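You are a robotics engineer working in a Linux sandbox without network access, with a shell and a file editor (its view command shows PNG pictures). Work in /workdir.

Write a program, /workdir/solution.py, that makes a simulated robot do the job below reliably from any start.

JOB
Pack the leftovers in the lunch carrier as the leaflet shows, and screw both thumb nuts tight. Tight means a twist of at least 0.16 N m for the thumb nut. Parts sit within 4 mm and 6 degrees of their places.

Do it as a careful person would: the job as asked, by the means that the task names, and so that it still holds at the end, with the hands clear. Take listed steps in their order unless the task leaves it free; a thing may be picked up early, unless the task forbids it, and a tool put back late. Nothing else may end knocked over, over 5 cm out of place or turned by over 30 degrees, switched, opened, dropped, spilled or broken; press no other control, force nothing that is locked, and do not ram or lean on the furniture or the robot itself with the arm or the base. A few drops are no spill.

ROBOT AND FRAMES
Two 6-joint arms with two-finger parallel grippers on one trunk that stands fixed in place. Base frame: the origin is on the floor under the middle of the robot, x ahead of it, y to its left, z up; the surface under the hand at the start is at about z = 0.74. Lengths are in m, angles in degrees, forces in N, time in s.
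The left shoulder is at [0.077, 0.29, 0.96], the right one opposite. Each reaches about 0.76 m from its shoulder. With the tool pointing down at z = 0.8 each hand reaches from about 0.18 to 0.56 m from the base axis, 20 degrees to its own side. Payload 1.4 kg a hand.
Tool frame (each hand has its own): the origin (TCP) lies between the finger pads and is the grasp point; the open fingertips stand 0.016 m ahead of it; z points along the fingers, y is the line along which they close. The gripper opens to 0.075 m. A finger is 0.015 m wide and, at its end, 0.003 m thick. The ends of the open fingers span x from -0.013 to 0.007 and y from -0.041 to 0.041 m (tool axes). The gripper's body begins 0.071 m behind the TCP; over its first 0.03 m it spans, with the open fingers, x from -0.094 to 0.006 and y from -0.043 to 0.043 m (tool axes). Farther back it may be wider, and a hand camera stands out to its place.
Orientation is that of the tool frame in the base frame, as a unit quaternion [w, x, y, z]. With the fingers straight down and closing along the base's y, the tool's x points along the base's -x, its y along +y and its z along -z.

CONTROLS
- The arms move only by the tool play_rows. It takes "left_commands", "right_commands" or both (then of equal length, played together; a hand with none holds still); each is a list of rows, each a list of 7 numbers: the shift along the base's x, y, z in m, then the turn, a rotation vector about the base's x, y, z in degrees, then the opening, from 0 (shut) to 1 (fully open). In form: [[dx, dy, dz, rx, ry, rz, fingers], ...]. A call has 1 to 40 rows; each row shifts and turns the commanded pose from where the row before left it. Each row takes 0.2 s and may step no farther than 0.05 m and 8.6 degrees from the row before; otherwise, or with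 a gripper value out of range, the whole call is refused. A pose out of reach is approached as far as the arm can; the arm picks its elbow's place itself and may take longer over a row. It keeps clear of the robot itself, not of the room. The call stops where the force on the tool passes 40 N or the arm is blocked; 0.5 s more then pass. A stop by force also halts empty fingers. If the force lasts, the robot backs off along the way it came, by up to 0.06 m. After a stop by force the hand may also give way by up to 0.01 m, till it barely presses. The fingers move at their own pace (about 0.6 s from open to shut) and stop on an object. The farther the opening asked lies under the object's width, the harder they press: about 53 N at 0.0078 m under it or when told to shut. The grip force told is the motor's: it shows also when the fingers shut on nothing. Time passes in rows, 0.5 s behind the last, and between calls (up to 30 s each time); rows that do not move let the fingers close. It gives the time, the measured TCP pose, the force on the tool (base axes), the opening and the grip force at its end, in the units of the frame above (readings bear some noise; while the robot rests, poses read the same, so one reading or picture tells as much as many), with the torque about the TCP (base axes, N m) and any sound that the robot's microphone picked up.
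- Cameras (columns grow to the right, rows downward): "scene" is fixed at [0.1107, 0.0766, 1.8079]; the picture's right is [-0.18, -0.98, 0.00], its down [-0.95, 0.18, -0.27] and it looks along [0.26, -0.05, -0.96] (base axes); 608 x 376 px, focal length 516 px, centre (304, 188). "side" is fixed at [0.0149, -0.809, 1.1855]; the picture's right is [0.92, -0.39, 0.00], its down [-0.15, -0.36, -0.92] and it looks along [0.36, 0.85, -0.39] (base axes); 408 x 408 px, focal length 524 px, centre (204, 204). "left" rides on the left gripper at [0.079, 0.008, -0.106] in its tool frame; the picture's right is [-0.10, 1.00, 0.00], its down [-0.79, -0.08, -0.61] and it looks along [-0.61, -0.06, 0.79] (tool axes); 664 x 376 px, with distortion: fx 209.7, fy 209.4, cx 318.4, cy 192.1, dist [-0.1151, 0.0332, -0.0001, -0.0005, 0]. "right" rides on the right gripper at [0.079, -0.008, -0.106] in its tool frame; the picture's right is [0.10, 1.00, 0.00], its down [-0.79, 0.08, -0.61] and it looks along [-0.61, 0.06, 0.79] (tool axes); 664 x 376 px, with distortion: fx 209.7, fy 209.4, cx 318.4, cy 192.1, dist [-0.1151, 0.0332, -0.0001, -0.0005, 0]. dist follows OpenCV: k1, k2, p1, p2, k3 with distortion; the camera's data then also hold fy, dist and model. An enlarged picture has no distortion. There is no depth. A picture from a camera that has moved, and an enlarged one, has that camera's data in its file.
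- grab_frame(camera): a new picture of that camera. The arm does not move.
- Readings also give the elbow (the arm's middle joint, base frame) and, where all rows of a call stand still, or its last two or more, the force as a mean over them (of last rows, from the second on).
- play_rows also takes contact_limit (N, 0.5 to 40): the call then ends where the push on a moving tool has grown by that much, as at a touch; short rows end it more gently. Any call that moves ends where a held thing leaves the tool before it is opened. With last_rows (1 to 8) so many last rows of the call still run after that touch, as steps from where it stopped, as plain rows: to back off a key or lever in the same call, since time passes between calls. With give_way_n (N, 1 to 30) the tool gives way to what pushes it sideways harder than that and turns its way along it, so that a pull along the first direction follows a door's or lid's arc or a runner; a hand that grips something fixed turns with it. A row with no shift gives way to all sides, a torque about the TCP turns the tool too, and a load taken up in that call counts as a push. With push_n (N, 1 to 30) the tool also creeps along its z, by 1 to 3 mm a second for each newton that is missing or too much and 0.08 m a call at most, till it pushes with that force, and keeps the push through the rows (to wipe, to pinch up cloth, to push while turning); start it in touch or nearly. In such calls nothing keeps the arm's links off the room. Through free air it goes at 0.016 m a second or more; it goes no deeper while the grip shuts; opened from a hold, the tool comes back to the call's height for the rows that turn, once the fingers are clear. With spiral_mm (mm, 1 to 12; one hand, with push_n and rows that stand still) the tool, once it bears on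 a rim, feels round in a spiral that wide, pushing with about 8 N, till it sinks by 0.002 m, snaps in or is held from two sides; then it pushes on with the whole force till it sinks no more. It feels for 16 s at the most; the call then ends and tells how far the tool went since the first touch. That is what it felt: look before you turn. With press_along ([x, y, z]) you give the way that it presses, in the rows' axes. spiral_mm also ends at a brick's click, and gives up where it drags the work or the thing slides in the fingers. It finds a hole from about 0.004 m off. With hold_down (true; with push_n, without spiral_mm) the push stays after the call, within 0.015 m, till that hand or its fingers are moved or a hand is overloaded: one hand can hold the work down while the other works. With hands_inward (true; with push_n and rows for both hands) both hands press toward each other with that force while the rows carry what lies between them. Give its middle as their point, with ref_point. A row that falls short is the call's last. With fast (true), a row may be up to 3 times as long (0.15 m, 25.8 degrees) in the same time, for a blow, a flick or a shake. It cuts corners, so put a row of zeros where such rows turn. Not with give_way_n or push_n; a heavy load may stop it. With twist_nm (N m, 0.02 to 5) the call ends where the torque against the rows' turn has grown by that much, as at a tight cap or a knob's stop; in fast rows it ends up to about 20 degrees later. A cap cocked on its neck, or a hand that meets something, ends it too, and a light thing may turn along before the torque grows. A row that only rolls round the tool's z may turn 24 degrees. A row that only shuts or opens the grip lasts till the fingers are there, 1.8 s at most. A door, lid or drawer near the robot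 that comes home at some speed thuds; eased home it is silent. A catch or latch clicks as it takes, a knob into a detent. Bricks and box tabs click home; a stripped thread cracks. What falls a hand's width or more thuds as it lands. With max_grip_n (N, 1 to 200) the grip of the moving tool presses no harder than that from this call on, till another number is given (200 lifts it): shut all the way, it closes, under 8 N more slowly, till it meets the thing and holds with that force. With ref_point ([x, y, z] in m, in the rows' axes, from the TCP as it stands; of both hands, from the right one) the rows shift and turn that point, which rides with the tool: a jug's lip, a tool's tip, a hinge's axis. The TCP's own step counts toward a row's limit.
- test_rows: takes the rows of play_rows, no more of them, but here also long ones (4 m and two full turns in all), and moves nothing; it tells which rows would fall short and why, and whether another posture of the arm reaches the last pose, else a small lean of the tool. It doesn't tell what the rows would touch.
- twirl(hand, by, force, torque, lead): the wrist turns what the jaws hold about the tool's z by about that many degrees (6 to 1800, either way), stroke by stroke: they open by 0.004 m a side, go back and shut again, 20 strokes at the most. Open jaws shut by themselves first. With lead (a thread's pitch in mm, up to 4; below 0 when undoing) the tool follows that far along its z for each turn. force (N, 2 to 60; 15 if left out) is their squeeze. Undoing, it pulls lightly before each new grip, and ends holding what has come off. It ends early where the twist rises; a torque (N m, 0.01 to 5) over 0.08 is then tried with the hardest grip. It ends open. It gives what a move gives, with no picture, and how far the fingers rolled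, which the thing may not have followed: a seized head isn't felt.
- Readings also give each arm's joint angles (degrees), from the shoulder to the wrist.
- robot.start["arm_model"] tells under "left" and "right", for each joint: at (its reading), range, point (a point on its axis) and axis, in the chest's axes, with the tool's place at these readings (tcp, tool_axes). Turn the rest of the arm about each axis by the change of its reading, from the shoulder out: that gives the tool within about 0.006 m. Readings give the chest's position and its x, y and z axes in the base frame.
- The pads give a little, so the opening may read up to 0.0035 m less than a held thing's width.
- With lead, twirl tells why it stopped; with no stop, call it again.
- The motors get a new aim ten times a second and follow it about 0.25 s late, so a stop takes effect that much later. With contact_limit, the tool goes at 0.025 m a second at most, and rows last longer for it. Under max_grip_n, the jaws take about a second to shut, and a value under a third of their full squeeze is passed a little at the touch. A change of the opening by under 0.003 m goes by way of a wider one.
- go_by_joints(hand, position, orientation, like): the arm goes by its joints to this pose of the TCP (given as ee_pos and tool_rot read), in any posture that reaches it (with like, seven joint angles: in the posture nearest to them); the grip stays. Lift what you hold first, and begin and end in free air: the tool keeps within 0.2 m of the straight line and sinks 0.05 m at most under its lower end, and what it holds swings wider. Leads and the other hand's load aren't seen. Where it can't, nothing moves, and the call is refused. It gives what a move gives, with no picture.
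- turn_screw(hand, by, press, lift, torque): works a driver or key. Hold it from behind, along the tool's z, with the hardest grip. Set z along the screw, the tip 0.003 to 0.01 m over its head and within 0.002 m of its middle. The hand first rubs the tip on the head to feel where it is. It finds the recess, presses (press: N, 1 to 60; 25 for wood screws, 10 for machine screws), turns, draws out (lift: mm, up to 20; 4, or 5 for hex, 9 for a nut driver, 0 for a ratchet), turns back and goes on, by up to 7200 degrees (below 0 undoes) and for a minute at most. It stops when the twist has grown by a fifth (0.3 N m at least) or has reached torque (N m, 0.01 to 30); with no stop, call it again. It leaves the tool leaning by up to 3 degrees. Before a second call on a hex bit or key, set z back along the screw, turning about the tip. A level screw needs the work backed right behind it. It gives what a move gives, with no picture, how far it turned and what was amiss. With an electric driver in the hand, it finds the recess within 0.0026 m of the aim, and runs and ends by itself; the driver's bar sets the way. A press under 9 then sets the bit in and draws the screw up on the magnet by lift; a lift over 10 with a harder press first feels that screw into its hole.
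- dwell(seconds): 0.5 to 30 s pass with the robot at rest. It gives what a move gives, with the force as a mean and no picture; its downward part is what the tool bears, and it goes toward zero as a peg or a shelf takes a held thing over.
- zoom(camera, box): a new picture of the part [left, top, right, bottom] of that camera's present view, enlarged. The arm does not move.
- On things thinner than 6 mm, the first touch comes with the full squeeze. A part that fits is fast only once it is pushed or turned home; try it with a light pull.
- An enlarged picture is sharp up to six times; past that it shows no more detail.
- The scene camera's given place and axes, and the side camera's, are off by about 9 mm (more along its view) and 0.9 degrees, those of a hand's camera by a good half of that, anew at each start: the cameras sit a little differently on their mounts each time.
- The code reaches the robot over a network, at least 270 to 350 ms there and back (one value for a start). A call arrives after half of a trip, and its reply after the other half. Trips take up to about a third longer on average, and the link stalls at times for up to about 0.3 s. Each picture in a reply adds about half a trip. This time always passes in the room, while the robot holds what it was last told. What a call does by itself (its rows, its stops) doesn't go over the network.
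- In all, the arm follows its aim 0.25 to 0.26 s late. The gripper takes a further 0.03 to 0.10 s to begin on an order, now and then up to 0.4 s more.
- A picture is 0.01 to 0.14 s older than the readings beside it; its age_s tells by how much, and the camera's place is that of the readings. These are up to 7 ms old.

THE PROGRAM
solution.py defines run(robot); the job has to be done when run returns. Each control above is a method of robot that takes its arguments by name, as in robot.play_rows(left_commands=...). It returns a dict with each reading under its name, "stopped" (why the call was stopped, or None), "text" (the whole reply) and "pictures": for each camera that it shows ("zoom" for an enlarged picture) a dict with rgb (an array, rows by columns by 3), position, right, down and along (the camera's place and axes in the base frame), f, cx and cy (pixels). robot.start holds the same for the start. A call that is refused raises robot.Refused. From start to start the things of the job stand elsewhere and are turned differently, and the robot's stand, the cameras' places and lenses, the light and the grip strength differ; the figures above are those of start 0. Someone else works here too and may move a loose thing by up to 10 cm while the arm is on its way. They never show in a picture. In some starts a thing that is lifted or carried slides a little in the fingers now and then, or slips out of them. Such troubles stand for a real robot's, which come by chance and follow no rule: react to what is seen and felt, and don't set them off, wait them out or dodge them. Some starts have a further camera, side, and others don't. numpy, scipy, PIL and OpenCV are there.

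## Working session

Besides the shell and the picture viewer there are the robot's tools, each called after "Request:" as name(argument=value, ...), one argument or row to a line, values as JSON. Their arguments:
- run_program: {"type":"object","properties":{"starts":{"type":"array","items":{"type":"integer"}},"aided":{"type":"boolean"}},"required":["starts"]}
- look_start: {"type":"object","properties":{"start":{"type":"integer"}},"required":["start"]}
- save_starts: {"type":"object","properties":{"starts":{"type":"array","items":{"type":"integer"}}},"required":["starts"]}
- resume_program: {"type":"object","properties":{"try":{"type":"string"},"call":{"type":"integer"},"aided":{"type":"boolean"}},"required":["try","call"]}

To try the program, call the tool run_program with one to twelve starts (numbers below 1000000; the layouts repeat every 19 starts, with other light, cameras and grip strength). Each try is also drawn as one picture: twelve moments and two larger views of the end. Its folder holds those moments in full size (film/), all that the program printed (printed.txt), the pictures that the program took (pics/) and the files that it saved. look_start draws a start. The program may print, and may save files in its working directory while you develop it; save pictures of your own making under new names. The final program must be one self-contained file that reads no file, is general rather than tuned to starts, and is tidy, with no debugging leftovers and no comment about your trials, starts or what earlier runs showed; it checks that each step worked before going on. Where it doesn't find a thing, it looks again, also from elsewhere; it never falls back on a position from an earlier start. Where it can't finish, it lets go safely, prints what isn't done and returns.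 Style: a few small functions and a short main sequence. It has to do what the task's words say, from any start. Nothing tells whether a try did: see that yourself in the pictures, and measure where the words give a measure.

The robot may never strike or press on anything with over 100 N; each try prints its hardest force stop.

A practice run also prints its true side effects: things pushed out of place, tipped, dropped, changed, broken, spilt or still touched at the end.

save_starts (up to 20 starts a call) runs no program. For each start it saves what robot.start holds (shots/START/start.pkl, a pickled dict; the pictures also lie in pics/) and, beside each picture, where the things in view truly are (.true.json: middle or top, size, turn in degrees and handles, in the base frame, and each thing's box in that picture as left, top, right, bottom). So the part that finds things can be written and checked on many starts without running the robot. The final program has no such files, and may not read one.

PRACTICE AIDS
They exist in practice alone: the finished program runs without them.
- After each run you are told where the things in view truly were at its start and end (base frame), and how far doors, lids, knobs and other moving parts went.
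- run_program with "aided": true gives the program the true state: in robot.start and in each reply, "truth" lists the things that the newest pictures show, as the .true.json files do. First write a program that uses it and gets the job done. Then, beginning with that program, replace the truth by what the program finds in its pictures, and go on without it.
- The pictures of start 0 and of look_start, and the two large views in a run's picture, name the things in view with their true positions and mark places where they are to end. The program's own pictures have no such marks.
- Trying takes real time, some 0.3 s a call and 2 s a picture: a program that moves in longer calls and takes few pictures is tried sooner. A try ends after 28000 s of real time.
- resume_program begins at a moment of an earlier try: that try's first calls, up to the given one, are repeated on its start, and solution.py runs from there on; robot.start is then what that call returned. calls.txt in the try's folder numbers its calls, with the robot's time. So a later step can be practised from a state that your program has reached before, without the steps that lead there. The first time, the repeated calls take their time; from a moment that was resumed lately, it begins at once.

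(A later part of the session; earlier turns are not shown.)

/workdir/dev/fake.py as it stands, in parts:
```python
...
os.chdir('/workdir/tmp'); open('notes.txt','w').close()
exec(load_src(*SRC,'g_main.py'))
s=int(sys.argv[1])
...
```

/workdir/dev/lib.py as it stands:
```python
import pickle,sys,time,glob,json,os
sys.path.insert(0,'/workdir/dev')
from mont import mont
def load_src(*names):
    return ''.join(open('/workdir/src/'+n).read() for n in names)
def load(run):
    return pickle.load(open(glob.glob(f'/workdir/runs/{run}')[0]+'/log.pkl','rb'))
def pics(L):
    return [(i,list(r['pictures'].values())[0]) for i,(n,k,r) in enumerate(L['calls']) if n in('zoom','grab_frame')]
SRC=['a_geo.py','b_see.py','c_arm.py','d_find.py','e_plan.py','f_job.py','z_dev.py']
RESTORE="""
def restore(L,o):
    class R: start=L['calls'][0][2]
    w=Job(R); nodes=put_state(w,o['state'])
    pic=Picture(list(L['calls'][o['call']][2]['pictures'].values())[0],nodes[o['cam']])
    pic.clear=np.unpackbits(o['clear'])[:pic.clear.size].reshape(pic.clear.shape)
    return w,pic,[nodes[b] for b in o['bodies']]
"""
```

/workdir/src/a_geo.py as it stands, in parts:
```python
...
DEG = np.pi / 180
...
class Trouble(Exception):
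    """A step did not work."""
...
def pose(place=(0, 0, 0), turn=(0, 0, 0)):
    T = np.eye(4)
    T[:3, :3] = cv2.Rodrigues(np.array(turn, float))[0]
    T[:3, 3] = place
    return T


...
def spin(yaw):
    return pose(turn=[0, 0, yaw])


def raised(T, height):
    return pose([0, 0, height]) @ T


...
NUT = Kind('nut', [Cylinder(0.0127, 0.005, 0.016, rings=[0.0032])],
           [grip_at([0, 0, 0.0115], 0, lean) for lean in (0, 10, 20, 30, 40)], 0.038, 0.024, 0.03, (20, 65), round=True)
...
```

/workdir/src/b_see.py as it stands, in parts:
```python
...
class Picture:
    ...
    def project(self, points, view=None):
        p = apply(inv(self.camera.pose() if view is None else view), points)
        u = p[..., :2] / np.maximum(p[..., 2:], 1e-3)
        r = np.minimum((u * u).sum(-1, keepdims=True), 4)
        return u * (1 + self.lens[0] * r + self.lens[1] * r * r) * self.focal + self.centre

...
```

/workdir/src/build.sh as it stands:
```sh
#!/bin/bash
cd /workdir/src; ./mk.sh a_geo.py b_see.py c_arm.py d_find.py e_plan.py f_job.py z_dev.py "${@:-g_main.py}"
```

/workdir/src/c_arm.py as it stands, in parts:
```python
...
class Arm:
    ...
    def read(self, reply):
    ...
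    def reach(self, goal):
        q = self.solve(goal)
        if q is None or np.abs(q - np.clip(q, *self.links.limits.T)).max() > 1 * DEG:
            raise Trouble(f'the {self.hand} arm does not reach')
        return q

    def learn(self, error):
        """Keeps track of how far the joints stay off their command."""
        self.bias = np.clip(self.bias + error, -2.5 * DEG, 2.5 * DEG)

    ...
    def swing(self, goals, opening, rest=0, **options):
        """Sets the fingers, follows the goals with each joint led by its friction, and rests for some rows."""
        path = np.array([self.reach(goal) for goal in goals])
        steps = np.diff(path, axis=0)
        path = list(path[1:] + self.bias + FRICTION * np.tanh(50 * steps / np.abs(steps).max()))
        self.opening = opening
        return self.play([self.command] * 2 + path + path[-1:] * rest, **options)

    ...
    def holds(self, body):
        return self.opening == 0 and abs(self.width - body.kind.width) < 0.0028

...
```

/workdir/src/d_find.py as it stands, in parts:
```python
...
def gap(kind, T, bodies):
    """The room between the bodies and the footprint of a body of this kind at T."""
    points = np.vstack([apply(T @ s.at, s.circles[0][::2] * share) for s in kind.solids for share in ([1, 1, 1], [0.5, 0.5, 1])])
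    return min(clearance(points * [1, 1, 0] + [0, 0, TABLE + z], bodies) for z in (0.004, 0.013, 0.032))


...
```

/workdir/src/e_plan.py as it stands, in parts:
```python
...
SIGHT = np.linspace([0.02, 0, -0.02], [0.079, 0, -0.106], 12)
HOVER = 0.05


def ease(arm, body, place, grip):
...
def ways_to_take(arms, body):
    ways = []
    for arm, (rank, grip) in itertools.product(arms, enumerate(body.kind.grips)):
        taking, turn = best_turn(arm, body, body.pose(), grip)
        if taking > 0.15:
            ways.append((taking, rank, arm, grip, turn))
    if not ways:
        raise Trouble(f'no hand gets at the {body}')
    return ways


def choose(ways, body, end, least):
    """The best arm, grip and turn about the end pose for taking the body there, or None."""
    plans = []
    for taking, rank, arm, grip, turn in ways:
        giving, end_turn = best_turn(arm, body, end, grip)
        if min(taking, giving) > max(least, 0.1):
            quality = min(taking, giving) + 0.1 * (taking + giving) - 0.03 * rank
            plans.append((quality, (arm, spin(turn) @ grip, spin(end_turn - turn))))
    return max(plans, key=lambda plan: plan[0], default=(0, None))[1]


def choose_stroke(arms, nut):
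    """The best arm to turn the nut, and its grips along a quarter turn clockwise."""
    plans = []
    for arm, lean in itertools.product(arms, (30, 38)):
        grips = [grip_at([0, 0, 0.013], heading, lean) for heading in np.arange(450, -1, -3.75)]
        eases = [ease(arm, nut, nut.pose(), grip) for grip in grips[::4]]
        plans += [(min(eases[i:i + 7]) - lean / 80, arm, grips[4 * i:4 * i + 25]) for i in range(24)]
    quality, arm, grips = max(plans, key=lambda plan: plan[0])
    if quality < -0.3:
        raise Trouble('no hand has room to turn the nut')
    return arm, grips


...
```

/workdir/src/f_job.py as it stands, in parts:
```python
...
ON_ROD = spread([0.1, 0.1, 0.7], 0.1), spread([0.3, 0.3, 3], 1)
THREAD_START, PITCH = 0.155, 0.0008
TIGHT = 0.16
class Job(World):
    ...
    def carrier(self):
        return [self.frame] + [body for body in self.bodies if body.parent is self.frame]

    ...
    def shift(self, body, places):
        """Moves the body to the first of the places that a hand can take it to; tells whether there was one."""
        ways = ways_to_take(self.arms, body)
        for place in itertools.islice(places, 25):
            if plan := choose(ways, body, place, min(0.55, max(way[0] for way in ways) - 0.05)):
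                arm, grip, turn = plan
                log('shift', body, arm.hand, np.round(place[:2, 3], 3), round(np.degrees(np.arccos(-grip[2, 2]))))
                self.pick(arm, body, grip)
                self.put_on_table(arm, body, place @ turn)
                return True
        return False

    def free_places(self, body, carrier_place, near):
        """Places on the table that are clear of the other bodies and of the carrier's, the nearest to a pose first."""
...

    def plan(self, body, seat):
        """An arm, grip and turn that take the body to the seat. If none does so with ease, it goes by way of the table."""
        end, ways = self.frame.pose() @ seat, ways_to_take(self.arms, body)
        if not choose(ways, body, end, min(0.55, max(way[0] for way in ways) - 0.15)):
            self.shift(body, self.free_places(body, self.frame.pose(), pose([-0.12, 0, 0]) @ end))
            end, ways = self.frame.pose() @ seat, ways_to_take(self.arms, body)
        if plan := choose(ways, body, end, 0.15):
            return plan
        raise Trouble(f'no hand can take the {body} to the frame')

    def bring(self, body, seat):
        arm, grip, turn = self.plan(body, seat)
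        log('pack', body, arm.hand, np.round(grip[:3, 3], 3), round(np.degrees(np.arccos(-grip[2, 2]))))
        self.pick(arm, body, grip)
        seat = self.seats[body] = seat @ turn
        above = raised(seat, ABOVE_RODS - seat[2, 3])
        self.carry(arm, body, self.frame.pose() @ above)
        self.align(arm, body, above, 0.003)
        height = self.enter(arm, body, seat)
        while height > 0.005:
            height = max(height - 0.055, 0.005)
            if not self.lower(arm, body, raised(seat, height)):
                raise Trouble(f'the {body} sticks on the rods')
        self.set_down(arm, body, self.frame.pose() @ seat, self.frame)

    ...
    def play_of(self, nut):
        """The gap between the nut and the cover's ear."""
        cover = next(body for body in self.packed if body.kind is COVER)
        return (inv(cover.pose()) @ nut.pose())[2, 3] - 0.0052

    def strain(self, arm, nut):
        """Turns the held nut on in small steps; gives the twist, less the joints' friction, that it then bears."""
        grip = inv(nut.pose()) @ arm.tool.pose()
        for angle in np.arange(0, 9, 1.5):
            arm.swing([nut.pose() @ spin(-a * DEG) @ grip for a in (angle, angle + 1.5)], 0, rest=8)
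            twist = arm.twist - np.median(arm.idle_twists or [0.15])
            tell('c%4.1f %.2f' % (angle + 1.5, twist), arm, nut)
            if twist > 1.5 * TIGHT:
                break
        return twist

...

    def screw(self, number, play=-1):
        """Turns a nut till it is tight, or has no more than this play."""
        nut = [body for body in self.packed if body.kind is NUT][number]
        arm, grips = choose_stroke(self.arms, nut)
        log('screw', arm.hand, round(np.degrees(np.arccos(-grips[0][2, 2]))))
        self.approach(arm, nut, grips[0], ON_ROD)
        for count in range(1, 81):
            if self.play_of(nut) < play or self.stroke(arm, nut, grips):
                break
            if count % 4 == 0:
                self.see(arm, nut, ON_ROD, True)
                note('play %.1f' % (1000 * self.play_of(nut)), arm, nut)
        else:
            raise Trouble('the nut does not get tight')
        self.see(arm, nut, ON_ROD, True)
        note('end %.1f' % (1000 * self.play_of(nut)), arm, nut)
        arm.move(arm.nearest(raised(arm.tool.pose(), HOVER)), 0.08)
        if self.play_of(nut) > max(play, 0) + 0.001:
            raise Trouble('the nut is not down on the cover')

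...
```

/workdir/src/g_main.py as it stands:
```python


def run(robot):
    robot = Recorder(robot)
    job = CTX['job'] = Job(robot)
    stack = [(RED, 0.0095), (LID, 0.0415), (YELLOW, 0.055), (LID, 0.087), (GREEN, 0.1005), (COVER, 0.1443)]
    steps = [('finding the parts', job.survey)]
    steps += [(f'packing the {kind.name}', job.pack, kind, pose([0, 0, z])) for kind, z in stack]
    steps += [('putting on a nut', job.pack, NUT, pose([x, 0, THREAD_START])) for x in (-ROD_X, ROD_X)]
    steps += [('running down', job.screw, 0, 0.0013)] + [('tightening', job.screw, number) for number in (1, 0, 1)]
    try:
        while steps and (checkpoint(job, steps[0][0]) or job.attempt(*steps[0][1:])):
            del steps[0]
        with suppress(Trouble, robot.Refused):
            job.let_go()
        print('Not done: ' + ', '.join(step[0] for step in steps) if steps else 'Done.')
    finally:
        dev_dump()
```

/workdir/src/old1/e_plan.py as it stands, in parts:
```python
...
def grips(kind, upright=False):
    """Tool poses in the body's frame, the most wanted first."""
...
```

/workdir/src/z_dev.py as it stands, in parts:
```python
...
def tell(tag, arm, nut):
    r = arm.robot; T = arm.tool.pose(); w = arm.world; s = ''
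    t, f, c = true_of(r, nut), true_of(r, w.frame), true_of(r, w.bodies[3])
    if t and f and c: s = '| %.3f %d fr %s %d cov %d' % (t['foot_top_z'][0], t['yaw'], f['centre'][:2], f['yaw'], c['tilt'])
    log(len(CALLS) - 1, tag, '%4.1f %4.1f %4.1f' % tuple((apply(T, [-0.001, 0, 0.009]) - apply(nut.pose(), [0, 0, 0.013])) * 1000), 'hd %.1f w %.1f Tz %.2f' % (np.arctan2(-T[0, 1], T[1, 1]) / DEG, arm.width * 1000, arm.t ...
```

```bash
cd /workdir/src; python3 - <<'E'
s=open('f_job.py').read()
a=s.index("    def strain(self"); b=s.index("    def screw(self")
s=s[:a]+'''    def strain(self, arm, nut, room):
        """Turns the held nut on in small steps; tells whether it bears well over the asked twist."""
        grip, twists = inv(nut.pose()) @ arm.tool.pose(), []
        for angle in np.arange(0, min(room, 24), 1.2):
            arm.swing([nut.pose() @ spin(-a * DEG) @ grip for a in (angle, angle + 1.2)], 0, rest=8, max_grip_n=200)
            twists.append(arm.twist - np.median(arm.idle_twists or [0.15]))
            tell('c%4.1f %.2f' % (angle + 1.2, twists[-1]), arm, nut)
            if twists[-1] > 2.6 * TIGHT or sum(twist > 1.8 * TIGHT for twist in twists) == 4:
                return True
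        return False

    def stroke(self, arm, nut, grips):
        """Turns the nut by up to a quarter turn and goes back; tells whether it is tight."""
        def reached():
            return min(range(2, len(grips)), key=lambda i: norm(nut.pose() @ grips[i] - arm.tool.pose()))

        loose = self.play_of(nut) > 0.0005
        tools = [raised(nut.pose() @ grip, -0.001) for grip in grips[::1 + loose]]
        free = arm.swing(tools, 0, max_grip_n=35, twist_nm=2 * TIGHT)
        tell('fwd ', arm, nut)
        if not arm.holds(nut):
            raise Trouble('the fingers missed the nut')
        if free and loose:
            arm.idle_twists.append(arm.twist)
        tight = not free and self.strain(arm, nut, 90 - STEP * reached())
        nut.local = raised(nut.local, -PITCH * STEP * reached() / 360)
        arm.swing([nut.pose() @ grip for grip in grips[reached() // 2 * 2::-2]], NUT.opening)
        arm.learn(0.5 * (arm.reach(nut.pose() @ grips[0]) - arm.links.q))
        return tight

'''+s[b:]
s=s.replace("THREAD_START, PITCH = 0.155, 0.0008","THREAD_START, PITCH = 0.155, 0.001")
open('f_job.py','w').write(s)
s=open('e_plan.py').read()
s=s.replace("HOVER = 0.05\n","HOVER = 0.05\nSTEP = 3.75\n").replace("np.arange(450, -1, -3.75)","np.arange(450, -1, -STEP)")
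open('e_plan.py','w').write(s)
s=open('g_main.py').read()
s=s.replace("job.screw, 0, 0.0013","job.screw, 0, 0.0018")
open('g_main.py','w').write(s)
E
grep -h 'play\|end' ../runs/019_start{0,4,6}/notes.txt | cut -c1-110 | awk '{printf "%s %s true %s est %s;  ", $3,$4,$(NF-14),$(NF-4)} NR%4==0{print ""}' | head -40
```

```text
play 4.8 true 0.894 est 0.8931;  play 3.9 true 0.893 est 0.8922;  play 2.9 true 0.892 est 0.8913;  play 1.9 true 0.891 est 0.8902;  
play 1.0 true 0.890 est 0.8893;  end 0.9 true 0.890 est 0.8893;  play 4.4 true 0.894 est 0.8932;  play 3.4 true 0.893 est 0.8922;  
play 2.4 true 0.892 est 0.8912;  play 1.4 true 0.891 est 0.8902;  play 0.4 true 0.890 est 0.8892;  play -0.4 true 0.889 est 0.8884;  
play -0.6 true 0.889 est 0.8881;  play -0.6 true 0.888 est 0.8882;  end -0.4 true 0.888 est 0.8883;  play 0.2 true 0.889 est 0.8888;  
end 0.3 true 0.889 est 0.8888;  end -0.6 true 0.888 est 0.8881;  play 4.6 true 0.894 est 0.8927;  play 3.5 true 0.893 est 0.8916;  
play 2.5 true 0.892 est 0.8906;  play 1.5 true 0.891 est 0.8896;  end 0.9 true 0.891 est 0.8890;  play 4.2 true 0.894 est 0.8931;  
play 3.3 true 0.893 est 0.8923;  play 2.3 true 0.892 est 0.8913;  play 1.5 true 0.891 est 0.8905;  play 0.5 true 0.890 est 0.8895;  
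play -0.4 true 0.889 est 0.8886;  play -0.5 true 0.889 est 0.8885;  play -0.2 true 0.888 est 0.8887;  end -0.3 true 0.888 est 0.8887;  
play -0.3 true 0.890 est 0.8881;  end -0.4 true 0.889 est 0.8881;  end -0.4 true 0.888 est 0.8886;  play 4.5 true 0.894 est 0.8924;  
play 3.5 true 0.893 est 0.8914;  play 2.5 true 0.892 est 0.8903;  play 1.5 true 0.891 est 0.8893;  end 1.1 true 0.891 est 0.8889;  
play 4.0 true 0.894 est 0.8926;  play 3.2 true 0.893 est 0.8918;  play 2.3 true 0.892 est 0.8909;  play 1.2 true 0.891 est 0.8898;  
play 0.1 true 0.890 est 0.8887;  play -1.0 true 0.889 est 0.8876;  play -1.3 true 0.889 est 0.8874;  end -1.1 true 0.888 est 0.8875;  
play 0.1 true 0.890 est 0.8881;  play -0.0 true 0.889 est 0.8879;  end -0.0 true 0.889 est 0.8879;  end -1.1 true 0.888 est 0.8874;  
```

```bash
cd /workdir/src; python3 - <<'E'
s=open('e_plan.py').read()
s=s.replace('''            ways.append((taking, rank, arm, grip, turn))
    if not ways:
        raise Trouble(f'no hand gets at the {body}')
    return ways
''','''            ways.append((taking, rank, arm, grip, turn))
    return ways
''')
s=s.replace('''def choose(ways, body, end, least):
    """The best arm, grip and turn about the end pose for taking the body there, or None."""
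    plans = []
''','''def choose(ways, body, end, slack):
    """The best arm, grip and turn about the end pose for taking the body there, or None.

    A plan has to be easy, or at most this slack less so than the easiest of the ways to take the body."""
    plans, least = [], min(0.55, max((way[0] for way in ways), default=0) - slack)
''')
open('e_plan.py','w').write(s)
s=open('f_job.py').read()
s=s.replace("choose(ways, body, place, min(0.55, max(way[0] for way in ways) - 0.05))","choose(ways, body, place, 0.05)")
a=s.index("    def plan(self"); b=s.index("    def bring(self")
s=s[:a]+'''    def make_room(self, body):
        """Moves the nearest neighbour of the body away from it."""
        others = [b for b in self.bodies if b is not body and b not in self.carrier()]
        for other in sorted(others, key=lambda b: gap(body.kind, body.pose(), [b]))[:1]:
            places = self.free_places(other, self.frame.pose(), other.pose())
            self.shift(other, (place for place in places if gap(other.kind, place, [body]) > 0.07))

    def plan(self, body, seat):
        """An arm, grip and turn that take the body to the seat. If none does so with ease, it goes by way of the table."""
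        def best(slack):
            return choose(ways_to_take(self.arms, body), body, self.frame.pose() @ seat, slack)

        if not ways_to_take(self.arms, body):
            self.make_room(body)
        if not best(0.15):
            self.shift(body, self.free_places(body, self.frame.pose(), pose([-0.12, 0, 0]) @ self.frame.pose()))
        if plan := best(1):
            return plan
        raise Trouble(f'no hand can take the {body} to the frame')

'''+s[b:]
open('f_job.py','w').write(s)
E
sed -i 's/pose(\[-0.12, 0, 0\]) @ self.frame.pose()))/pose([-0.12, 0, 0]) @ self.frame.pose() @ seat))/' f_job.py
cat ../dev/plan.py; cd ../dev; cat > leaf.py <<'E'
from lib import *
import numpy as np,cv2
os.chdir('/workdir/tmp'); exec(load_src('a_geo.py','b_see.py'))
tiles=[]
for s in range(19):
    st=pickle.load(open(f'/workdir/shots/{s}/start.pkl','rb'))
    best=None
    for cam in st['pictures']:
        d=json.load(open(glob.glob(f'/workdir/shots/{s}/pics/*{cam}.true.json')[0])); d=d if isinstance(d,list) else d.get('things',d)
        lf=[x for x in d if 'leaflet' in x['name']]
        if lf: best=lf[0]
    D=st['pictures']['scene']; V=pose(D['position']); V[:3,:3]=np.c_[D['right'],D['down'],D['along']]
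    u,v=np.meshgrid(np.linspace(.22,-.22,330),np.linspace(.155,-.155,200))
    P=np.array(best['centre'])+np.dstack([v*.224,u,v*.974])
    tiles.append(cv2.remap(D['rgb'],Picture(D,None).project(P,V).astype(np.float32),None,cv2.INTER_CUBIC))
tiles.append(tiles[0]*0)
cv2.imwrite('a.png',np.vstack([np.hstack(tiles[i:i+4]) for i in range(0,20,4)])[...,::-1])
E
python3 leaf.py
```

```text
from lib import *
exec(load_src(*SRC))
# planning-only dry run over the layouts; MOVE=1 jitters the yaws and moves one thing
rng=np.random.default_rng(int(os.environ.get('SEED',0)))
def one(s):
    st=pickle.load(open(f'/workdir/shots/{s}/start.pkl','rb'))
    class R: start=st
    w=Job(R); t={}
    for f in glob.glob(f'/workdir/shots/{s}/pics/*.true.json'):
        d=json.load(open(f)); d=d if isinstance(d,list) else d.get('things',d)
        for x in d: t[(x['name'],tuple(x['centre']))]=x
    t=list(t.values())
    for b in w.bodies:
        x=next(x for x in t if x['name']==NAME[b.kind.name]); t.remove(x)
        b.attach(None,pose([*x['centre'][:2],TABLE],[0,0,x['yaw']*DEG]),ON_TABLE)
    pts=np.vstack([extent(b) for b in w.bodies])[:,:2]; w.leaflet=np.array([*next(x for x in t if 'leaf' in x['name'])['centre'][:2],TABLE])-[.0575,0,0]; w.table=pts.min(0),pts.max(0)
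    out=['%2d c%d'%(s,comfort(w.arms,w.frame.pose())/DEG)]
    if os.environ.get('MOVE'):
        b=w.bodies[rng.integers(9)]
        for _ in range(200):
            a=rng.uniform(0,7); T=pose(rng.uniform(.04,.1)*np.array([np.cos(a),np.sin(a),0]))@b.pose()@spin(rng.normal()*8*DEG)
            if gap(b.kind,T,[o for o in w.bodies if o is not b])>.005 and (T[:2,3]>w.table[0]+b.solids[0].radius[0]-.02).all() and w.room(T[None,:3,3])>b.solids[0].radius[0]: b.local=T; out.append('MOVED %s %s'%(b,np.round(T[:2,3],2))); break
    lean=lambda g:round(np.degrees(np.arccos(-g[2,2])))
    def shift(body,places):
        ways=ways_to_take(w.arms,body)
        for place in itertools.islice(places,25):
            if plan:=choose(ways,body,place, min(0.55, max(way[0] for way in ways) - 0.05)):
                out.append('[%s>%.2f,%.2f %s%d]'%(str(body)[:3],*place[:2,3],plan[0].hand[0],lean(plan[1]))); body.local=place@plan[2]; return True
        out.append('(no room)'); return False
    w.shift=shift
    try:
        w.fetch_frame()
        for kind,seat in [(k,pose([0,0,z])) for k,z in [(RED, 0.0095), (LID, 0.0415), (YELLOW, 0.055), (LID, 0.087), (GREEN, 0.1005), (COVER, 0.1443)]]+[(NUT,pose([x,0,.155])) for x in(-.06,.06)]:
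            b=w.next_part(kind,seat); plan=w.plan(b,seat)
            if not plan: raise Trouble('no plan '+str(b))
            arm,g,turn=plan; out.append('%s:%s%d/%d,%d'%(str(b)[:1],arm.hand[0],lean(g),10*ease(arm,b,b.pose(),g),10*ease(arm,b,w.frame.pose()@seat@turn,g)))
            b.attach(w.frame,seat,ON_TABLE); w.packed.append(b)
        for n in w.packed[-2:]:
            arm,gs=choose_stroke(w.arms,n); T=n.pose()@gs[0]
            out.append('S:%s%d h%d/%.1f'%(arm.hand[0],lean(gs[0]),np.arctan2(-T[0,1],T[1,1])/DEG,min(ease(arm,n,n.pose(),g) for g in gs)))
    except Trouble as e: out.append('!! %s'%e)
    return ' '.join(out)
if __name__=='__main__':
    for s in map(int,sys.argv[1:]): t0=time.time(); builtins.print(one(s),'%ds'%(time.time()-t0),flush=True)
```

View /workdir/tmp/a.png

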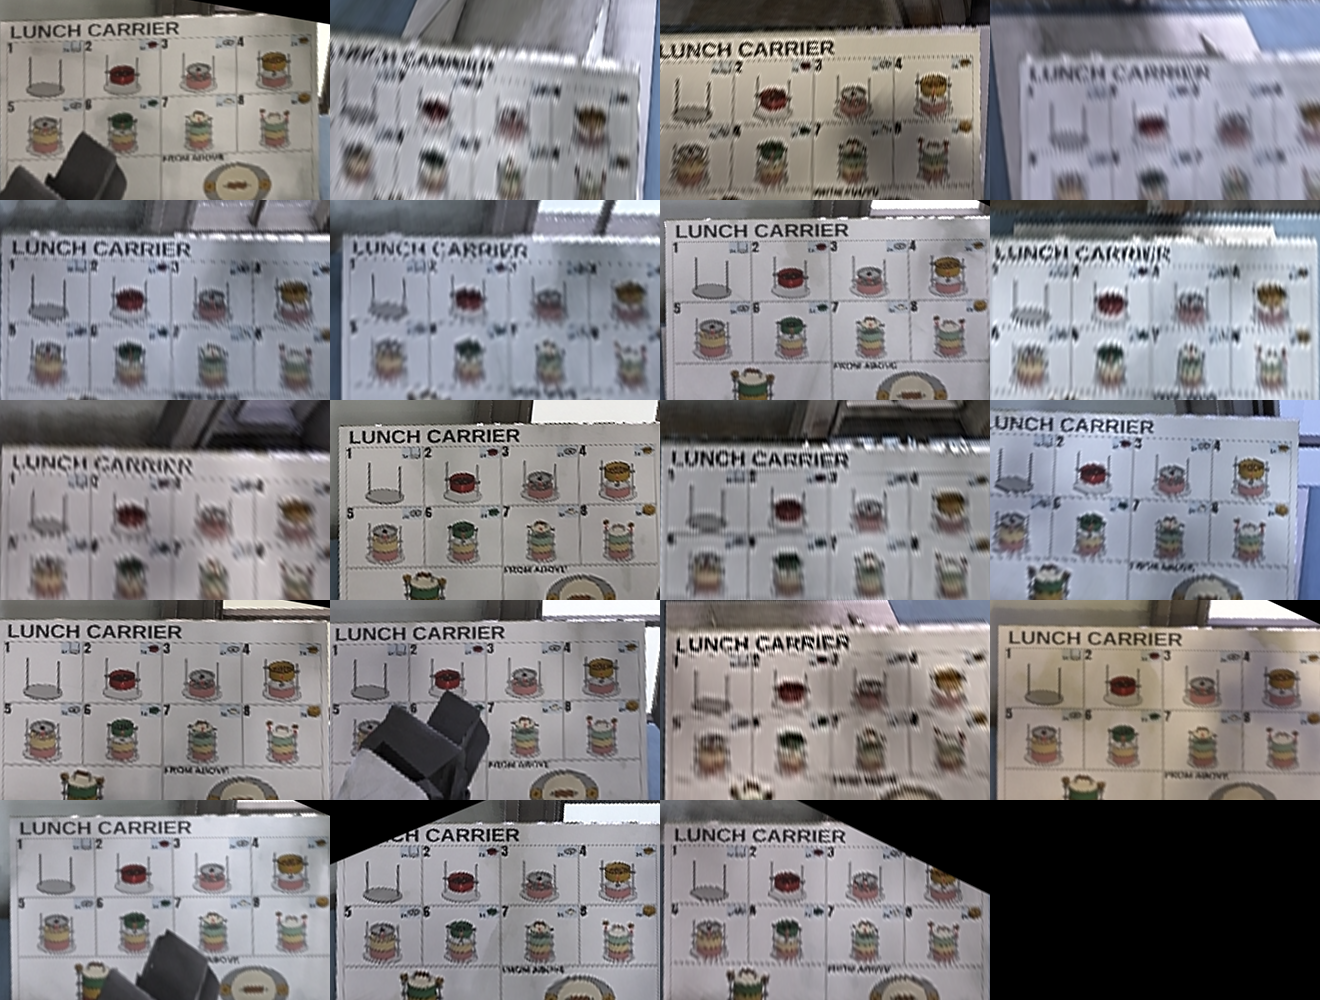

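```bash
cd /workdir/dev; sed -i 's/choose(ways,body,place, min(0.55, max(way\[0\] for way in ways) - 0.05))/choose(ways,body,place,0.05)/' plan.py; python3 - <<'E'
s=open('plan.py').read()
s=s.replace("    lean=lambda g:","    if os.environ.get('PUT'): i,x,y=map(float,os.environ['PUT'].split()); w.bodies[int(i)].local[:2,3]=x,y\n    lean=lambda g:")
open('plan.py','w').write(s)
E
(PUT="2 0.39 0.165" python3 plan.py 13 &  python3 fake.py 7 | tail -3; wait); cd ../src; ./build.sh
```

```text
13 c30 [red>0.38,-0.08 l10] r:r20/11,10 l:l30/10,8 [gre>0.33,0.23 l20] y:l30/11,10 l:r30/11,10 g:l20/10,9 c:r30/10,10 n:l20/11,7 n:r20/11,7 S:l30 h-4/0.6 S:r30 h85/0.6 33s
492 Trouble: no hand has room to turn the nut
492 Not done: tightening, tightening, tightening
7 time 1449 rows 5591 calls 493 pics 124 leaflet room 0.016
```

```bash
cd /workdir; grep -v '^ *[0-9]* *[0-9]*s \|fwd' tmp/notes.txt | tail -22 | cut -c1-150; grep 'end\|play' tmp/notes.txt | tail -5
```

```text
## 121 packing the lid
pack lid right [ 0.005 -0.     0.019] 30
## 145 packing the green tier
pack green tier left [0.004 0.047 0.044] 20
## 173 packing the cover
pack cover right [ 0.007 -0.     0.035] 40
## 197 putting on a nut
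pack nut left [-0.002  0.003  0.02 ] 20
## 221 putting on a nut
pack nut right [-0.001 -0.004  0.02 ] 20
## 243 running down
screw left 30
## 285 tightening
screw right 30
472 Trouble: the nut does not get tight
477 Trouble: no hand has room to turn the nut
480 Trouble: no hand has room to turn the nut
483 Trouble: no hand has room to turn the nut
486 Trouble: no hand has room to turn the nut
489 Trouble: no hand has room to turn the nut
492 Trouble: no hand has room to turn the nut
492 Not done: tightening, tightening, tightening
436 1284s play -10.5 est 0.8790 t 0.0 w 38.0
445 1323s play -11.5 est 0.8780 t 0.0 w 38.0
454 1362s play -12.5 est 0.8770 t 0.0 w 38.0
463 1402s play -13.5 est 0.8760 t 0.0 w 38.0
472 1441s play -14.5 est 0.8750 t 0.0 w 38.0
```

Request:
run_program(
  starts=[7,12,20,22,27,28,29,30,34,36],
  aided=true,
)

```text
start 7: the program ran to its end; ended at 1426 s after 448 calls; force stops 0; side effects: none; picture: runs/023_start7/film.png
truly, at the start (base frame, m): carrier frame middle [0.493, 0.05, 0.821], turned -90.0 degrees; fried rice tier middle [0.471, 0.408, 0.762], turned 163.0 degrees; chicken tier middle [0.53, 0.244, 0.762], turned -91.0 degrees; broccoli tier middle [0.379, 0.226, 0.762], turned -168.0 degrees; inner lid middle [0.381, -0.164, 0.747], turned 140.0 degrees; inner lid middle [0.395, -0.336, 0.747], turned -128.0 degrees; carrier cover middle [0.521, -0.139, 0.762], turned -85.0 degrees; thumb nut middle [0.359, 0.054, 0.748], turned -28.0 degrees; thumb nut middle [0.38, -0.032, 0.748], turned 34.0 degrees; carrier leaflet middle [0.658, 0.04, 0.888], turned -90.0 degrees
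truly, at the end (base frame, m): carrier frame middle [0.473, 0.027, 0.821], turned -101.0 degrees; fried rice tier middle [0.473, 0.026, 0.771], turned 79.0 degrees; chicken tier middle [0.473, 0.027, 0.817], turned -101.0 degrees; broccoli tier middle [0.472, 0.027, 0.862], turned 78.0 degrees; inner lid middle [0.474, 0.026, 0.788], turned 175.0 degrees; inner lid middle [0.473, 0.027, 0.833], turned -95.0 degrees; carrier cover middle [0.472, 0.027, 0.906], turned -101.0 degrees; thumb nut middle [0.485, 0.086, 0.896], turned 90.0 degrees; thumb nut middle [0.461, -0.032, 0.897], turned 144.0 degrees; window log middle [0.384, -0.71, 0.754], turned -92.0 degrees; short log middle [0.454, -0.58, 0.754], turned -3.0 degrees; door log middle [0.444, -0.71, 0.754], turned -87.0 degrees
107 Trouble: the yellow tier is not where it was
448 Done.

start 12: the program ran to its end; ended at 1509 s after 472 calls; force stops 0; side effects: none; picture: runs/023_start12/film.png
truly, at the start (base frame, m): carrier frame middle [0.464, 0.09, 0.821], turned -90.0 degrees; fried rice tier middle [0.478, 0.448, 0.762], turned 72.0 degrees; chicken tier middle [0.482, 0.265, 0.762], turned -88.0 degrees; broccoli tier middle [0.351, 0.277, 0.762], turned -98.0 degrees; inner lid middle [0.344, -0.087, 0.747], turned -88.0 degrees; inner lid middle [0.372, -0.285, 0.747], turned 105.0 degrees; carrier cover middle [0.472, -0.071, 0.762], turned -90.0 degrees; thumb nut middle [0.302, 0.166, 0.748], turned -65.0 degrees; thumb nut middle [0.604, -0.183, 0.748], turned 156.0 degrees; carrier leaflet middle [0.61, 0.086, 0.888], turned -90.0 degrees
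truly, at the end (base frame, m): carrier frame middle [0.391, 0.055, 0.821], turned -100.0 degrees; fried rice tier middle [0.391, 0.055, 0.771], turned -100.0 degrees; chicken tier middle [0.391, 0.055, 0.817], turned -100.0 degrees; broccoli tier middle [0.39, 0.055, 0.862], turned 80.0 degrees; inner lid middle [0.391, 0.055, 0.788], turned -82.0 degrees; inner lid middle [0.391, 0.055, 0.833], turned 154.0 degrees; carrier cover middle [0.39, 0.055, 0.906], turned -100.0 degrees; thumb nut middle [0.38, -0.004, 0.897], turned -57.0 degrees; thumb nut middle [0.401, 0.114, 0.896], turned -88.0 degrees; window log middle [0.334, -0.66, 0.754], turned -92.0 degrees; short log middle [0.404, -0.53, 0.754], turned -3.0 degrees; door log middle [0.394, -0.66, 0.754], turned -87.0 degrees; window log middle [0.459, -0.66, 0.754], turned -88.0 degrees
472 Done.

start 20: the program ran to its end; ended at 1703 s after 530 calls; force stops 0; side effects: none; picture: runs/023_start20/film.png
truly, at the start (base frame, m): carrier frame middle [0.473, -0.009, 0.821], turned -91.0 degrees; fried rice tier middle [0.395, 0.365, 0.762], turned 178.0 degrees; chicken tier middle [0.482, 0.165, 0.762], turned -88.0 degrees; broccoli tier middle [0.35, 0.222, 0.762], turned -80.0 degrees; inner lid middle [0.329, -0.159, 0.747], turned -89.0 degrees; inner lid middle [0.446, -0.327, 0.747], turned -178.0 degrees; carrier cover middle [0.48, -0.184, 0.762], turned -86.0 degrees; thumb nut middle [0.376, 0.073, 0.748], turned 74.0 degrees; thumb nut middle [0.351, 0.001, 0.748], turned -106.0 degrees; carrier leaflet middle [0.613, -0.024, 0.888], turned -91.0 degrees
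truly, at the end (base frame, m): carrier frame middle [0.468, -0.005, 0.821], turned -101.0 degrees; fried rice tier middle [0.469, -0.006, 0.771], turned 79.0 degrees; chicken tier middle [0.469, -0.006, 0.817], turned -101.0 degrees; broccoli tier middle [0.468, -0.006, 0.862], turned -101.0 degrees; inner lid middle [0.469, -0.006, 0.788], turned -70.0 degrees; inner lid middle [0.469, -0.006, 0.833], turned -174.0 degrees; carrier cover middle [0.468, -0.006, 0.906], turned -101.0 degrees; thumb nut middle [0.48, 0.053, 0.896], turned -160.0 degrees; thumb nut middle [0.457, -0.064, 0.897], turned -140.0 degrees; short log middle [0.404, -0.63, 0.754], turned -3.0 degrees; window log middle [0.334, -0.76, 0.754], turned -92.0 degrees; door log middle [0.394, -0.76, 0.754], turned -87.0 degrees; window log middle [0.459, -0.76, 0.754], turned -88.0 degrees
128 Trouble: the lid does not go in
454 Trouble: the left arm was stopped: stopped in row 14 (left hand): the held thing left the tool; the commanded pose is now the measured one
530 Done.

start 22: the program ran to its end; ended at 1641 s after 491 calls; force stops 0; side effects: none; picture: runs/023_start22/film.png
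truly, at the start (base frame, m): carrier frame middle [0.514, 0.09, 0.821], turned -90.0 degrees; fried rice tier middle [0.518, 0.449, 0.762], turned -19.0 degrees; chicken tier middle [0.527, 0.288, 0.762], turned -89.0 degrees; broccoli tier middle [0.395, 0.252, 0.762], turned -96.0 degrees; inner lid middle [0.386, -0.035, 0.747], turned -93.0 degrees; inner lid middle [0.497, -0.272, 0.747], turned 105.0 degrees; carrier cover middle [0.532, -0.088, 0.762], turned -86.0 degrees; thumb nut middle [0.393, 0.406, 0.748], turned -94.0 degrees; thumb nut middle [0.405, -0.162, 0.748], turned -19.0 degrees; carrier leaflet middle [0.658, 0.09, 0.888], turned -90.0 degrees
truly, at the end (base frame, m): carrier frame middle [0.42, -0.009, 0.821], turned -104.0 degrees; fried rice tier middle [0.42, -0.01, 0.771], turned -104.0 degrees; chicken tier middle [0.42, -0.01, 0.817], turned -104.0 degrees; broccoli tier middle [0.419, -0.01, 0.862], turned -105.0 degrees; inner lid middle [0.421, -0.01, 0.788], turned -123.0 degrees; inner lid middle [0.42, -0.01, 0.833], turned 106.0 degrees; carrier cover middle [0.42, -0.01, 0.906], turned -105.0 degrees; thumb nut middle [0.435, 0.049, 0.896], turned -70.0 degrees; thumb nut middle [0.405, -0.068, 0.897], turned 55.0 degrees; window log middle [0.384, -0.66, 0.754], turned -92.0 degrees; short log middle [0.454, -0.53, 0.754], turned -3.0 degrees; door log middle [0.444, -0.66, 0.754], turned -87.0 degrees; window log middle [0.509, -0.66, 0.754], turned -88.0 degrees
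65 Trouble: the red tier slipped
417 Trouble: the nut is not where it was
491 Done.

start 27: the program ran to its end; ended at 1408 s after 431 calls; force stops 0; side effects: none; picture: runs/023_start27/film.png
truly, at the start (base frame, m): carrier frame middle [0.464, -0.01, 0.821], turned -90.0 degrees; fried rice tier middle [0.491, 0.37, 0.762], turned -25.0 degrees; chicken tier middle [0.485, 0.164, 0.762], turned -91.0 degrees; broccoli tier middle [0.349, 0.171, 0.762], turned -99.0 degrees; inner lid middle [0.345, -0.161, 0.747], turned -80.0 degrees; inner lid middle [0.497, -0.375, 0.747], turned 76.0 degrees; carrier cover middle [0.474, -0.18, 0.762], turned -90.0 degrees; thumb nut middle [0.321, 0.053, 0.748], turned -35.0 degrees; thumb nut middle [0.358, -0.044, 0.748], turned -30.0 degrees; carrier leaflet middle [0.611, 0.061, 0.888], turned -90.0 degrees
truly, at the end (base frame, m): carrier frame middle [0.463, -0.01, 0.821], turned -96.0 degrees; fried rice tier middle [0.463, -0.01, 0.771], turned -96.0 degrees; chicken tier middle [0.462, -0.01, 0.817], turned -96.0 degrees; broccoli tier middle [0.462, -0.01, 0.862], turned -96.0 degrees; inner lid middle [0.463, -0.011, 0.788], turned -56.0 degrees; inner lid middle [0.462, -0.011, 0.833], turned 86.0 degrees; carrier cover middle [0.462, -0.011, 0.906], turned -96.0 degrees; thumb nut middle [0.468, 0.05, 0.896], turned 42.0 degrees; thumb nut middle [0.457, -0.07, 0.897], turned -66.0 degrees; short log middle [0.404, -0.63, 0.754], turned -3.0 degrees; window log middle [0.334, -0.76, 0.754], turned -92.0 degrees; door log middle [0.394, -0.76, 0.754], turned -87.0 degrees; window log middle [0.459, -0.76, 0.754], turned -88.0 degrees
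431 Done.

start 28: the program ran to its end; ended at 1597 s after 497 calls; force stops 0; side effects: none; picture: runs/023_start28/film.png
truly, at the start (base frame, m): carrier frame middle [0.521, -0.01, 0.821], turned -87.0 degrees; fried rice tier middle [0.5, 0.369, 0.762], turned 180.0 degrees; chicken tier middle [0.529, 0.175, 0.762], turned -85.0 degrees; broccoli tier middle [0.389, 0.162, 0.762], turned -99.0 degrees; inner lid middle [0.377, -0.135, 0.747], turned 92.0 degrees; inner lid middle [0.444, -0.397, 0.747], turned -49.0 degrees; carrier cover middle [0.532, -0.221, 0.762], turned -89.0 degrees; thumb nut middle [0.382, 0.058, 0.748], turned 176.0 degrees; thumb nut middle [0.418, -0.018, 0.748], turned 60.0 degrees; carrier leaflet middle [0.663, -0.039, 0.888], turned -89.0 degrees
truly, at the end (base frame, m): carrier frame middle [0.459, -0.005, 0.821], turned -96.0 degrees; fried rice tier middle [0.46, -0.005, 0.771], turned 84.0 degrees; chicken tier middle [0.459, -0.005, 0.817], turned -96.0 degrees; broccoli tier middle [0.459, -0.005, 0.862], turned -96.0 degrees; inner lid middle [0.46, -0.004, 0.788], turned 102.0 degrees; inner lid middle [0.458, -0.006, 0.833], turned -39.0 degrees; carrier cover middle [0.458, -0.006, 0.906], turned -96.0 degrees; thumb nut middle [0.465, 0.054, 0.896], turned -138.0 degrees; thumb nut middle [0.453, -0.065, 0.897], turned 92.0 degrees; short log middle [0.454, -0.63, 0.754], turned -3.0 degrees; window log middle [0.384, -0.76, 0.754], turned -92.0 degrees; door log middle [0.444, -0.76, 0.754], turned -87.0 degrees
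96 Trouble: the lid slipped
497 Done.

start 29: the program ran to its end; ended at 1577 s after 486 calls; force stops 0; side effects: none; picture: runs/023_start29/film.png
truly, at the start (base frame, m): carrier frame middle [0.46, 0.004, 0.821], turned -89.0 degrees; fried rice tier middle [0.515, 0.378, 0.762], turned 32.0 degrees; chicken tier middle [0.456, 0.208, 0.762], turned -87.0 degrees; broccoli tier middle [0.301, 0.25, 0.762], turned 93.0 degrees; inner lid middle [0.358, -0.155, 0.747], turned -93.0 degrees; inner lid middle [0.364, -0.353, 0.747], turned 2.0 degrees; carrier cover middle [0.482, -0.188, 0.762], turned -86.0 degrees; thumb nut middle [0.366, 0.403, 0.748], turned 49.0 degrees; thumb nut middle [0.302, -0.043, 0.748], turned 14.0 degrees; carrier leaflet middle [0.608, -0.01, 0.888], turned -90.0 degrees
truly, at the end (base frame, m): carrier frame middle [0.458, 0.004, 0.821], turned -105.0 degrees; fried rice tier middle [0.458, 0.004, 0.771], turned -105.0 degrees; chicken tier middle [0.458, 0.004, 0.817], turned -104.0 degrees; broccoli tier middle [0.459, 0.004, 0.862], turned 75.0 degrees; inner lid middle [0.458, 0.004, 0.788], turned -78.0 degrees; inner lid middle [0.458, 0.003, 0.833], turned 62.0 degrees; carrier cover middle [0.459, 0.003, 0.906], turned -105.0 degrees; thumb nut middle [0.442, -0.054, 0.896], turned 115.0 degrees; thumb nut middle [0.473, 0.062, 0.897], turned -21.0 degrees; short log middle [0.404, -0.63, 0.754], turned -3.0 degrees; window log middle [0.334, -0.76, 0.754], turned -92.0 degrees; door log middle [0.394, -0.76, 0.754], turned -87.0 degrees; window log middle [0.459, -0.76, 0.754], turned -88.0 degrees
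175 Trouble: the cover slipped
404 Trouble: the nut is not where it was
465 Trouble: the nut is not where it was
486 Done.

start 30: the program ran to its end; ended at 1725 s after 544 calls; force stops 0; side effects: none; picture: runs/023_start30/film.png
truly, at the start (base frame, m): carrier frame middle [0.526, 0.026, 0.821], turned -89.0 degrees; fried rice tier middle [0.456, 0.392, 0.762], turned 13.0 degrees; chicken tier middle [0.532, 0.215, 0.762], turned -88.0 degrees; broccoli tier middle [0.409, 0.225, 0.762], turned -93.0 degrees; inner lid middle [0.386, -0.066, 0.747], turned -82.0 degrees; inner lid middle [0.402, -0.241, 0.747], turned -84.0 degrees; carrier cover middle [0.529, -0.169, 0.762], turned 96.0 degrees; thumb nut middle [0.432, 0.043, 0.748], turned 62.0 degrees; thumb nut middle [0.412, 0.108, 0.748], turned 5.0 degrees; carrier leaflet middle [0.664, 0.041, 0.888], turned -91.0 degrees
truly, at the end (base frame, m): carrier frame middle [0.488, 0.01, 0.821], turned -101.0 degrees; fried rice tier middle [0.489, 0.01, 0.771], turned -101.0 degrees; chicken tier middle [0.488, 0.011, 0.817], turned -101.0 degrees; broccoli tier middle [0.488, 0.011, 0.862], turned -101.0 degrees; inner lid middle [0.488, 0.01, 0.788], turned -78.0 degrees; inner lid middle [0.487, 0.011, 0.833], turned -66.0 degrees; carrier cover middle [0.488, 0.01, 0.906], turned 79.0 degrees; thumb nut middle [0.477, -0.049, 0.897], turned 133.0 degrees; thumb nut middle [0.5, 0.069, 0.896], turned -6.0 degrees; window log middle [0.384, -0.71, 0.754], turned -92.0 degrees; short log middle [0.454, -0.58, 0.754], turned -3.0 degrees; door log middle [0.444, -0.71, 0.754], turned -87.0 degrees
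262 Trouble: the cover is not where it was
472 Trouble: the nut is not where it was
544 Done.

start 34: the program ran to its end; ended at 1517 s after 452 calls; force stops 0; side effects: none; picture: runs/023_start34/film.png
truly, at the start (base frame, m): carrier frame middle [0.464, -0.01, 0.821], turned -90.0 degrees; fried rice tier middle [0.366, 0.362, 0.762], turned -59.0 degrees; chicken tier middle [0.482, 0.165, 0.762], turned -88.0 degrees; broccoli tier middle [0.33, 0.162, 0.762], turned 47.0 degrees; inner lid middle [0.332, -0.057, 0.747], turned -158.0 degrees; inner lid middle [0.393, -0.363, 0.747], turned -34.0 degrees; carrier cover middle [0.475, -0.187, 0.762], turned -91.0 degrees; thumb nut middle [0.53, 0.316, 0.748], turned 24.0 degrees; thumb nut middle [0.383, -0.188, 0.748], turned -35.0 degrees; carrier leaflet middle [0.608, -0.01, 0.888], turned -90.0 degrees
truly, at the end (base frame, m): carrier frame middle [0.46, -0.007, 0.821], turned -97.0 degrees; fried rice tier middle [0.461, -0.007, 0.771], turned -97.0 degrees; chicken tier middle [0.461, -0.007, 0.817], turned -97.0 degrees; broccoli tier middle [0.46, -0.007, 0.862], turned -97.0 degrees; inner lid middle [0.46, -0.008, 0.788], turned 105.0 degrees; inner lid middle [0.46, -0.008, 0.833], turned 18.0 degrees; carrier cover middle [0.459, -0.007, 0.906], turned -97.0 degrees; thumb nut middle [0.468, 0.053, 0.896], turned 53.0 degrees; thumb nut middle [0.452, -0.066, 0.897], turned 47.0 degrees; short log middle [0.404, -0.63, 0.754], turned -3.0 degrees; window log middle [0.334, -0.76, 0.754], turned -92.0 degrees; door log middle [0.394, -0.76, 0.754], turned -87.0 degrees; window log middle [0.459, -0.76, 0.754], turned -88.0 degrees
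52 Trouble: the lid is not where it was
452 Done.

start 36: the program ran to its end; ended at 1534 s after 472 calls; force stops 0; side effects: none; picture: runs/023_start36/film.png
truly, at the start (base frame, m): carrier frame middle [0.514, 0.04, 0.821], turned -90.0 degrees; fried rice tier middle [0.506, 0.386, 0.762], turned -170.0 degrees; chicken tier middle [0.532, 0.234, 0.762], turned -93.0 degrees; broccoli tier middle [0.39, 0.201, 0.762], turned -92.0 degrees; inner lid middle [0.4, -0.134, 0.747], turned -15.0 degrees; inner lid middle [0.548, -0.284, 0.747], turned -77.0 degrees; carrier cover middle [0.527, -0.141, 0.762], turned -91.0 degrees; thumb nut middle [0.374, 0.023, 0.748], turned 166.0 degrees; thumb nut middle [0.361, -0.226, 0.748], turned -37.0 degrees; short log middle [0.454, -0.58, 0.754], turned -3.0 degrees; window log middle [0.384, -0.71, 0.754], turned -92.0 degrees; carrier leaflet middle [0.658, 0.04, 0.888], turned -90.0 degrees; door log middle [0.444, -0.71, 0.754], turned -87.0 degrees; window log middle [0.509, -0.71, 0.754], turned -88.0 degrees
truly, at the end (base frame, m): carrier frame middle [0.472, 0.01, 0.821], turned -96.0 degrees; fried rice tier middle [0.473, 0.01, 0.771], turned 84.0 degrees; chicken tier middle [0.472, 0.011, 0.817], turned -96.0 degrees; broccoli tier middle [0.472, 0.011, 0.862], turned -97.0 degrees; inner lid middle [0.473, 0.01, 0.788], turned 8.0 degrees; inner lid middle [0.472, 0.011, 0.833], turned -69.0 degrees; carrier cover middle [0.472, 0.01, 0.906], turned -96.0 degrees; thumb nut middle [0.466, -0.049, 0.897], turned -110.0 degrees; thumb nut middle [0.479, 0.07, 0.896], turned 46.0 degrees; window log middle [0.384, -0.71, 0.754], turned -92.0 degrees; short log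 middle [0.454, -0.58, 0.754], turned -3.0 degrees; door log middle [0.444, -0.71, 0.754], turned -87.0 degrees
97 Trouble: the yellow tier is not where it was
143 Trouble: the right arm was stopped: stopped in row 1 (right hand): the held thing left the tool; the commanded pose is now the measured one
472 Done.
```

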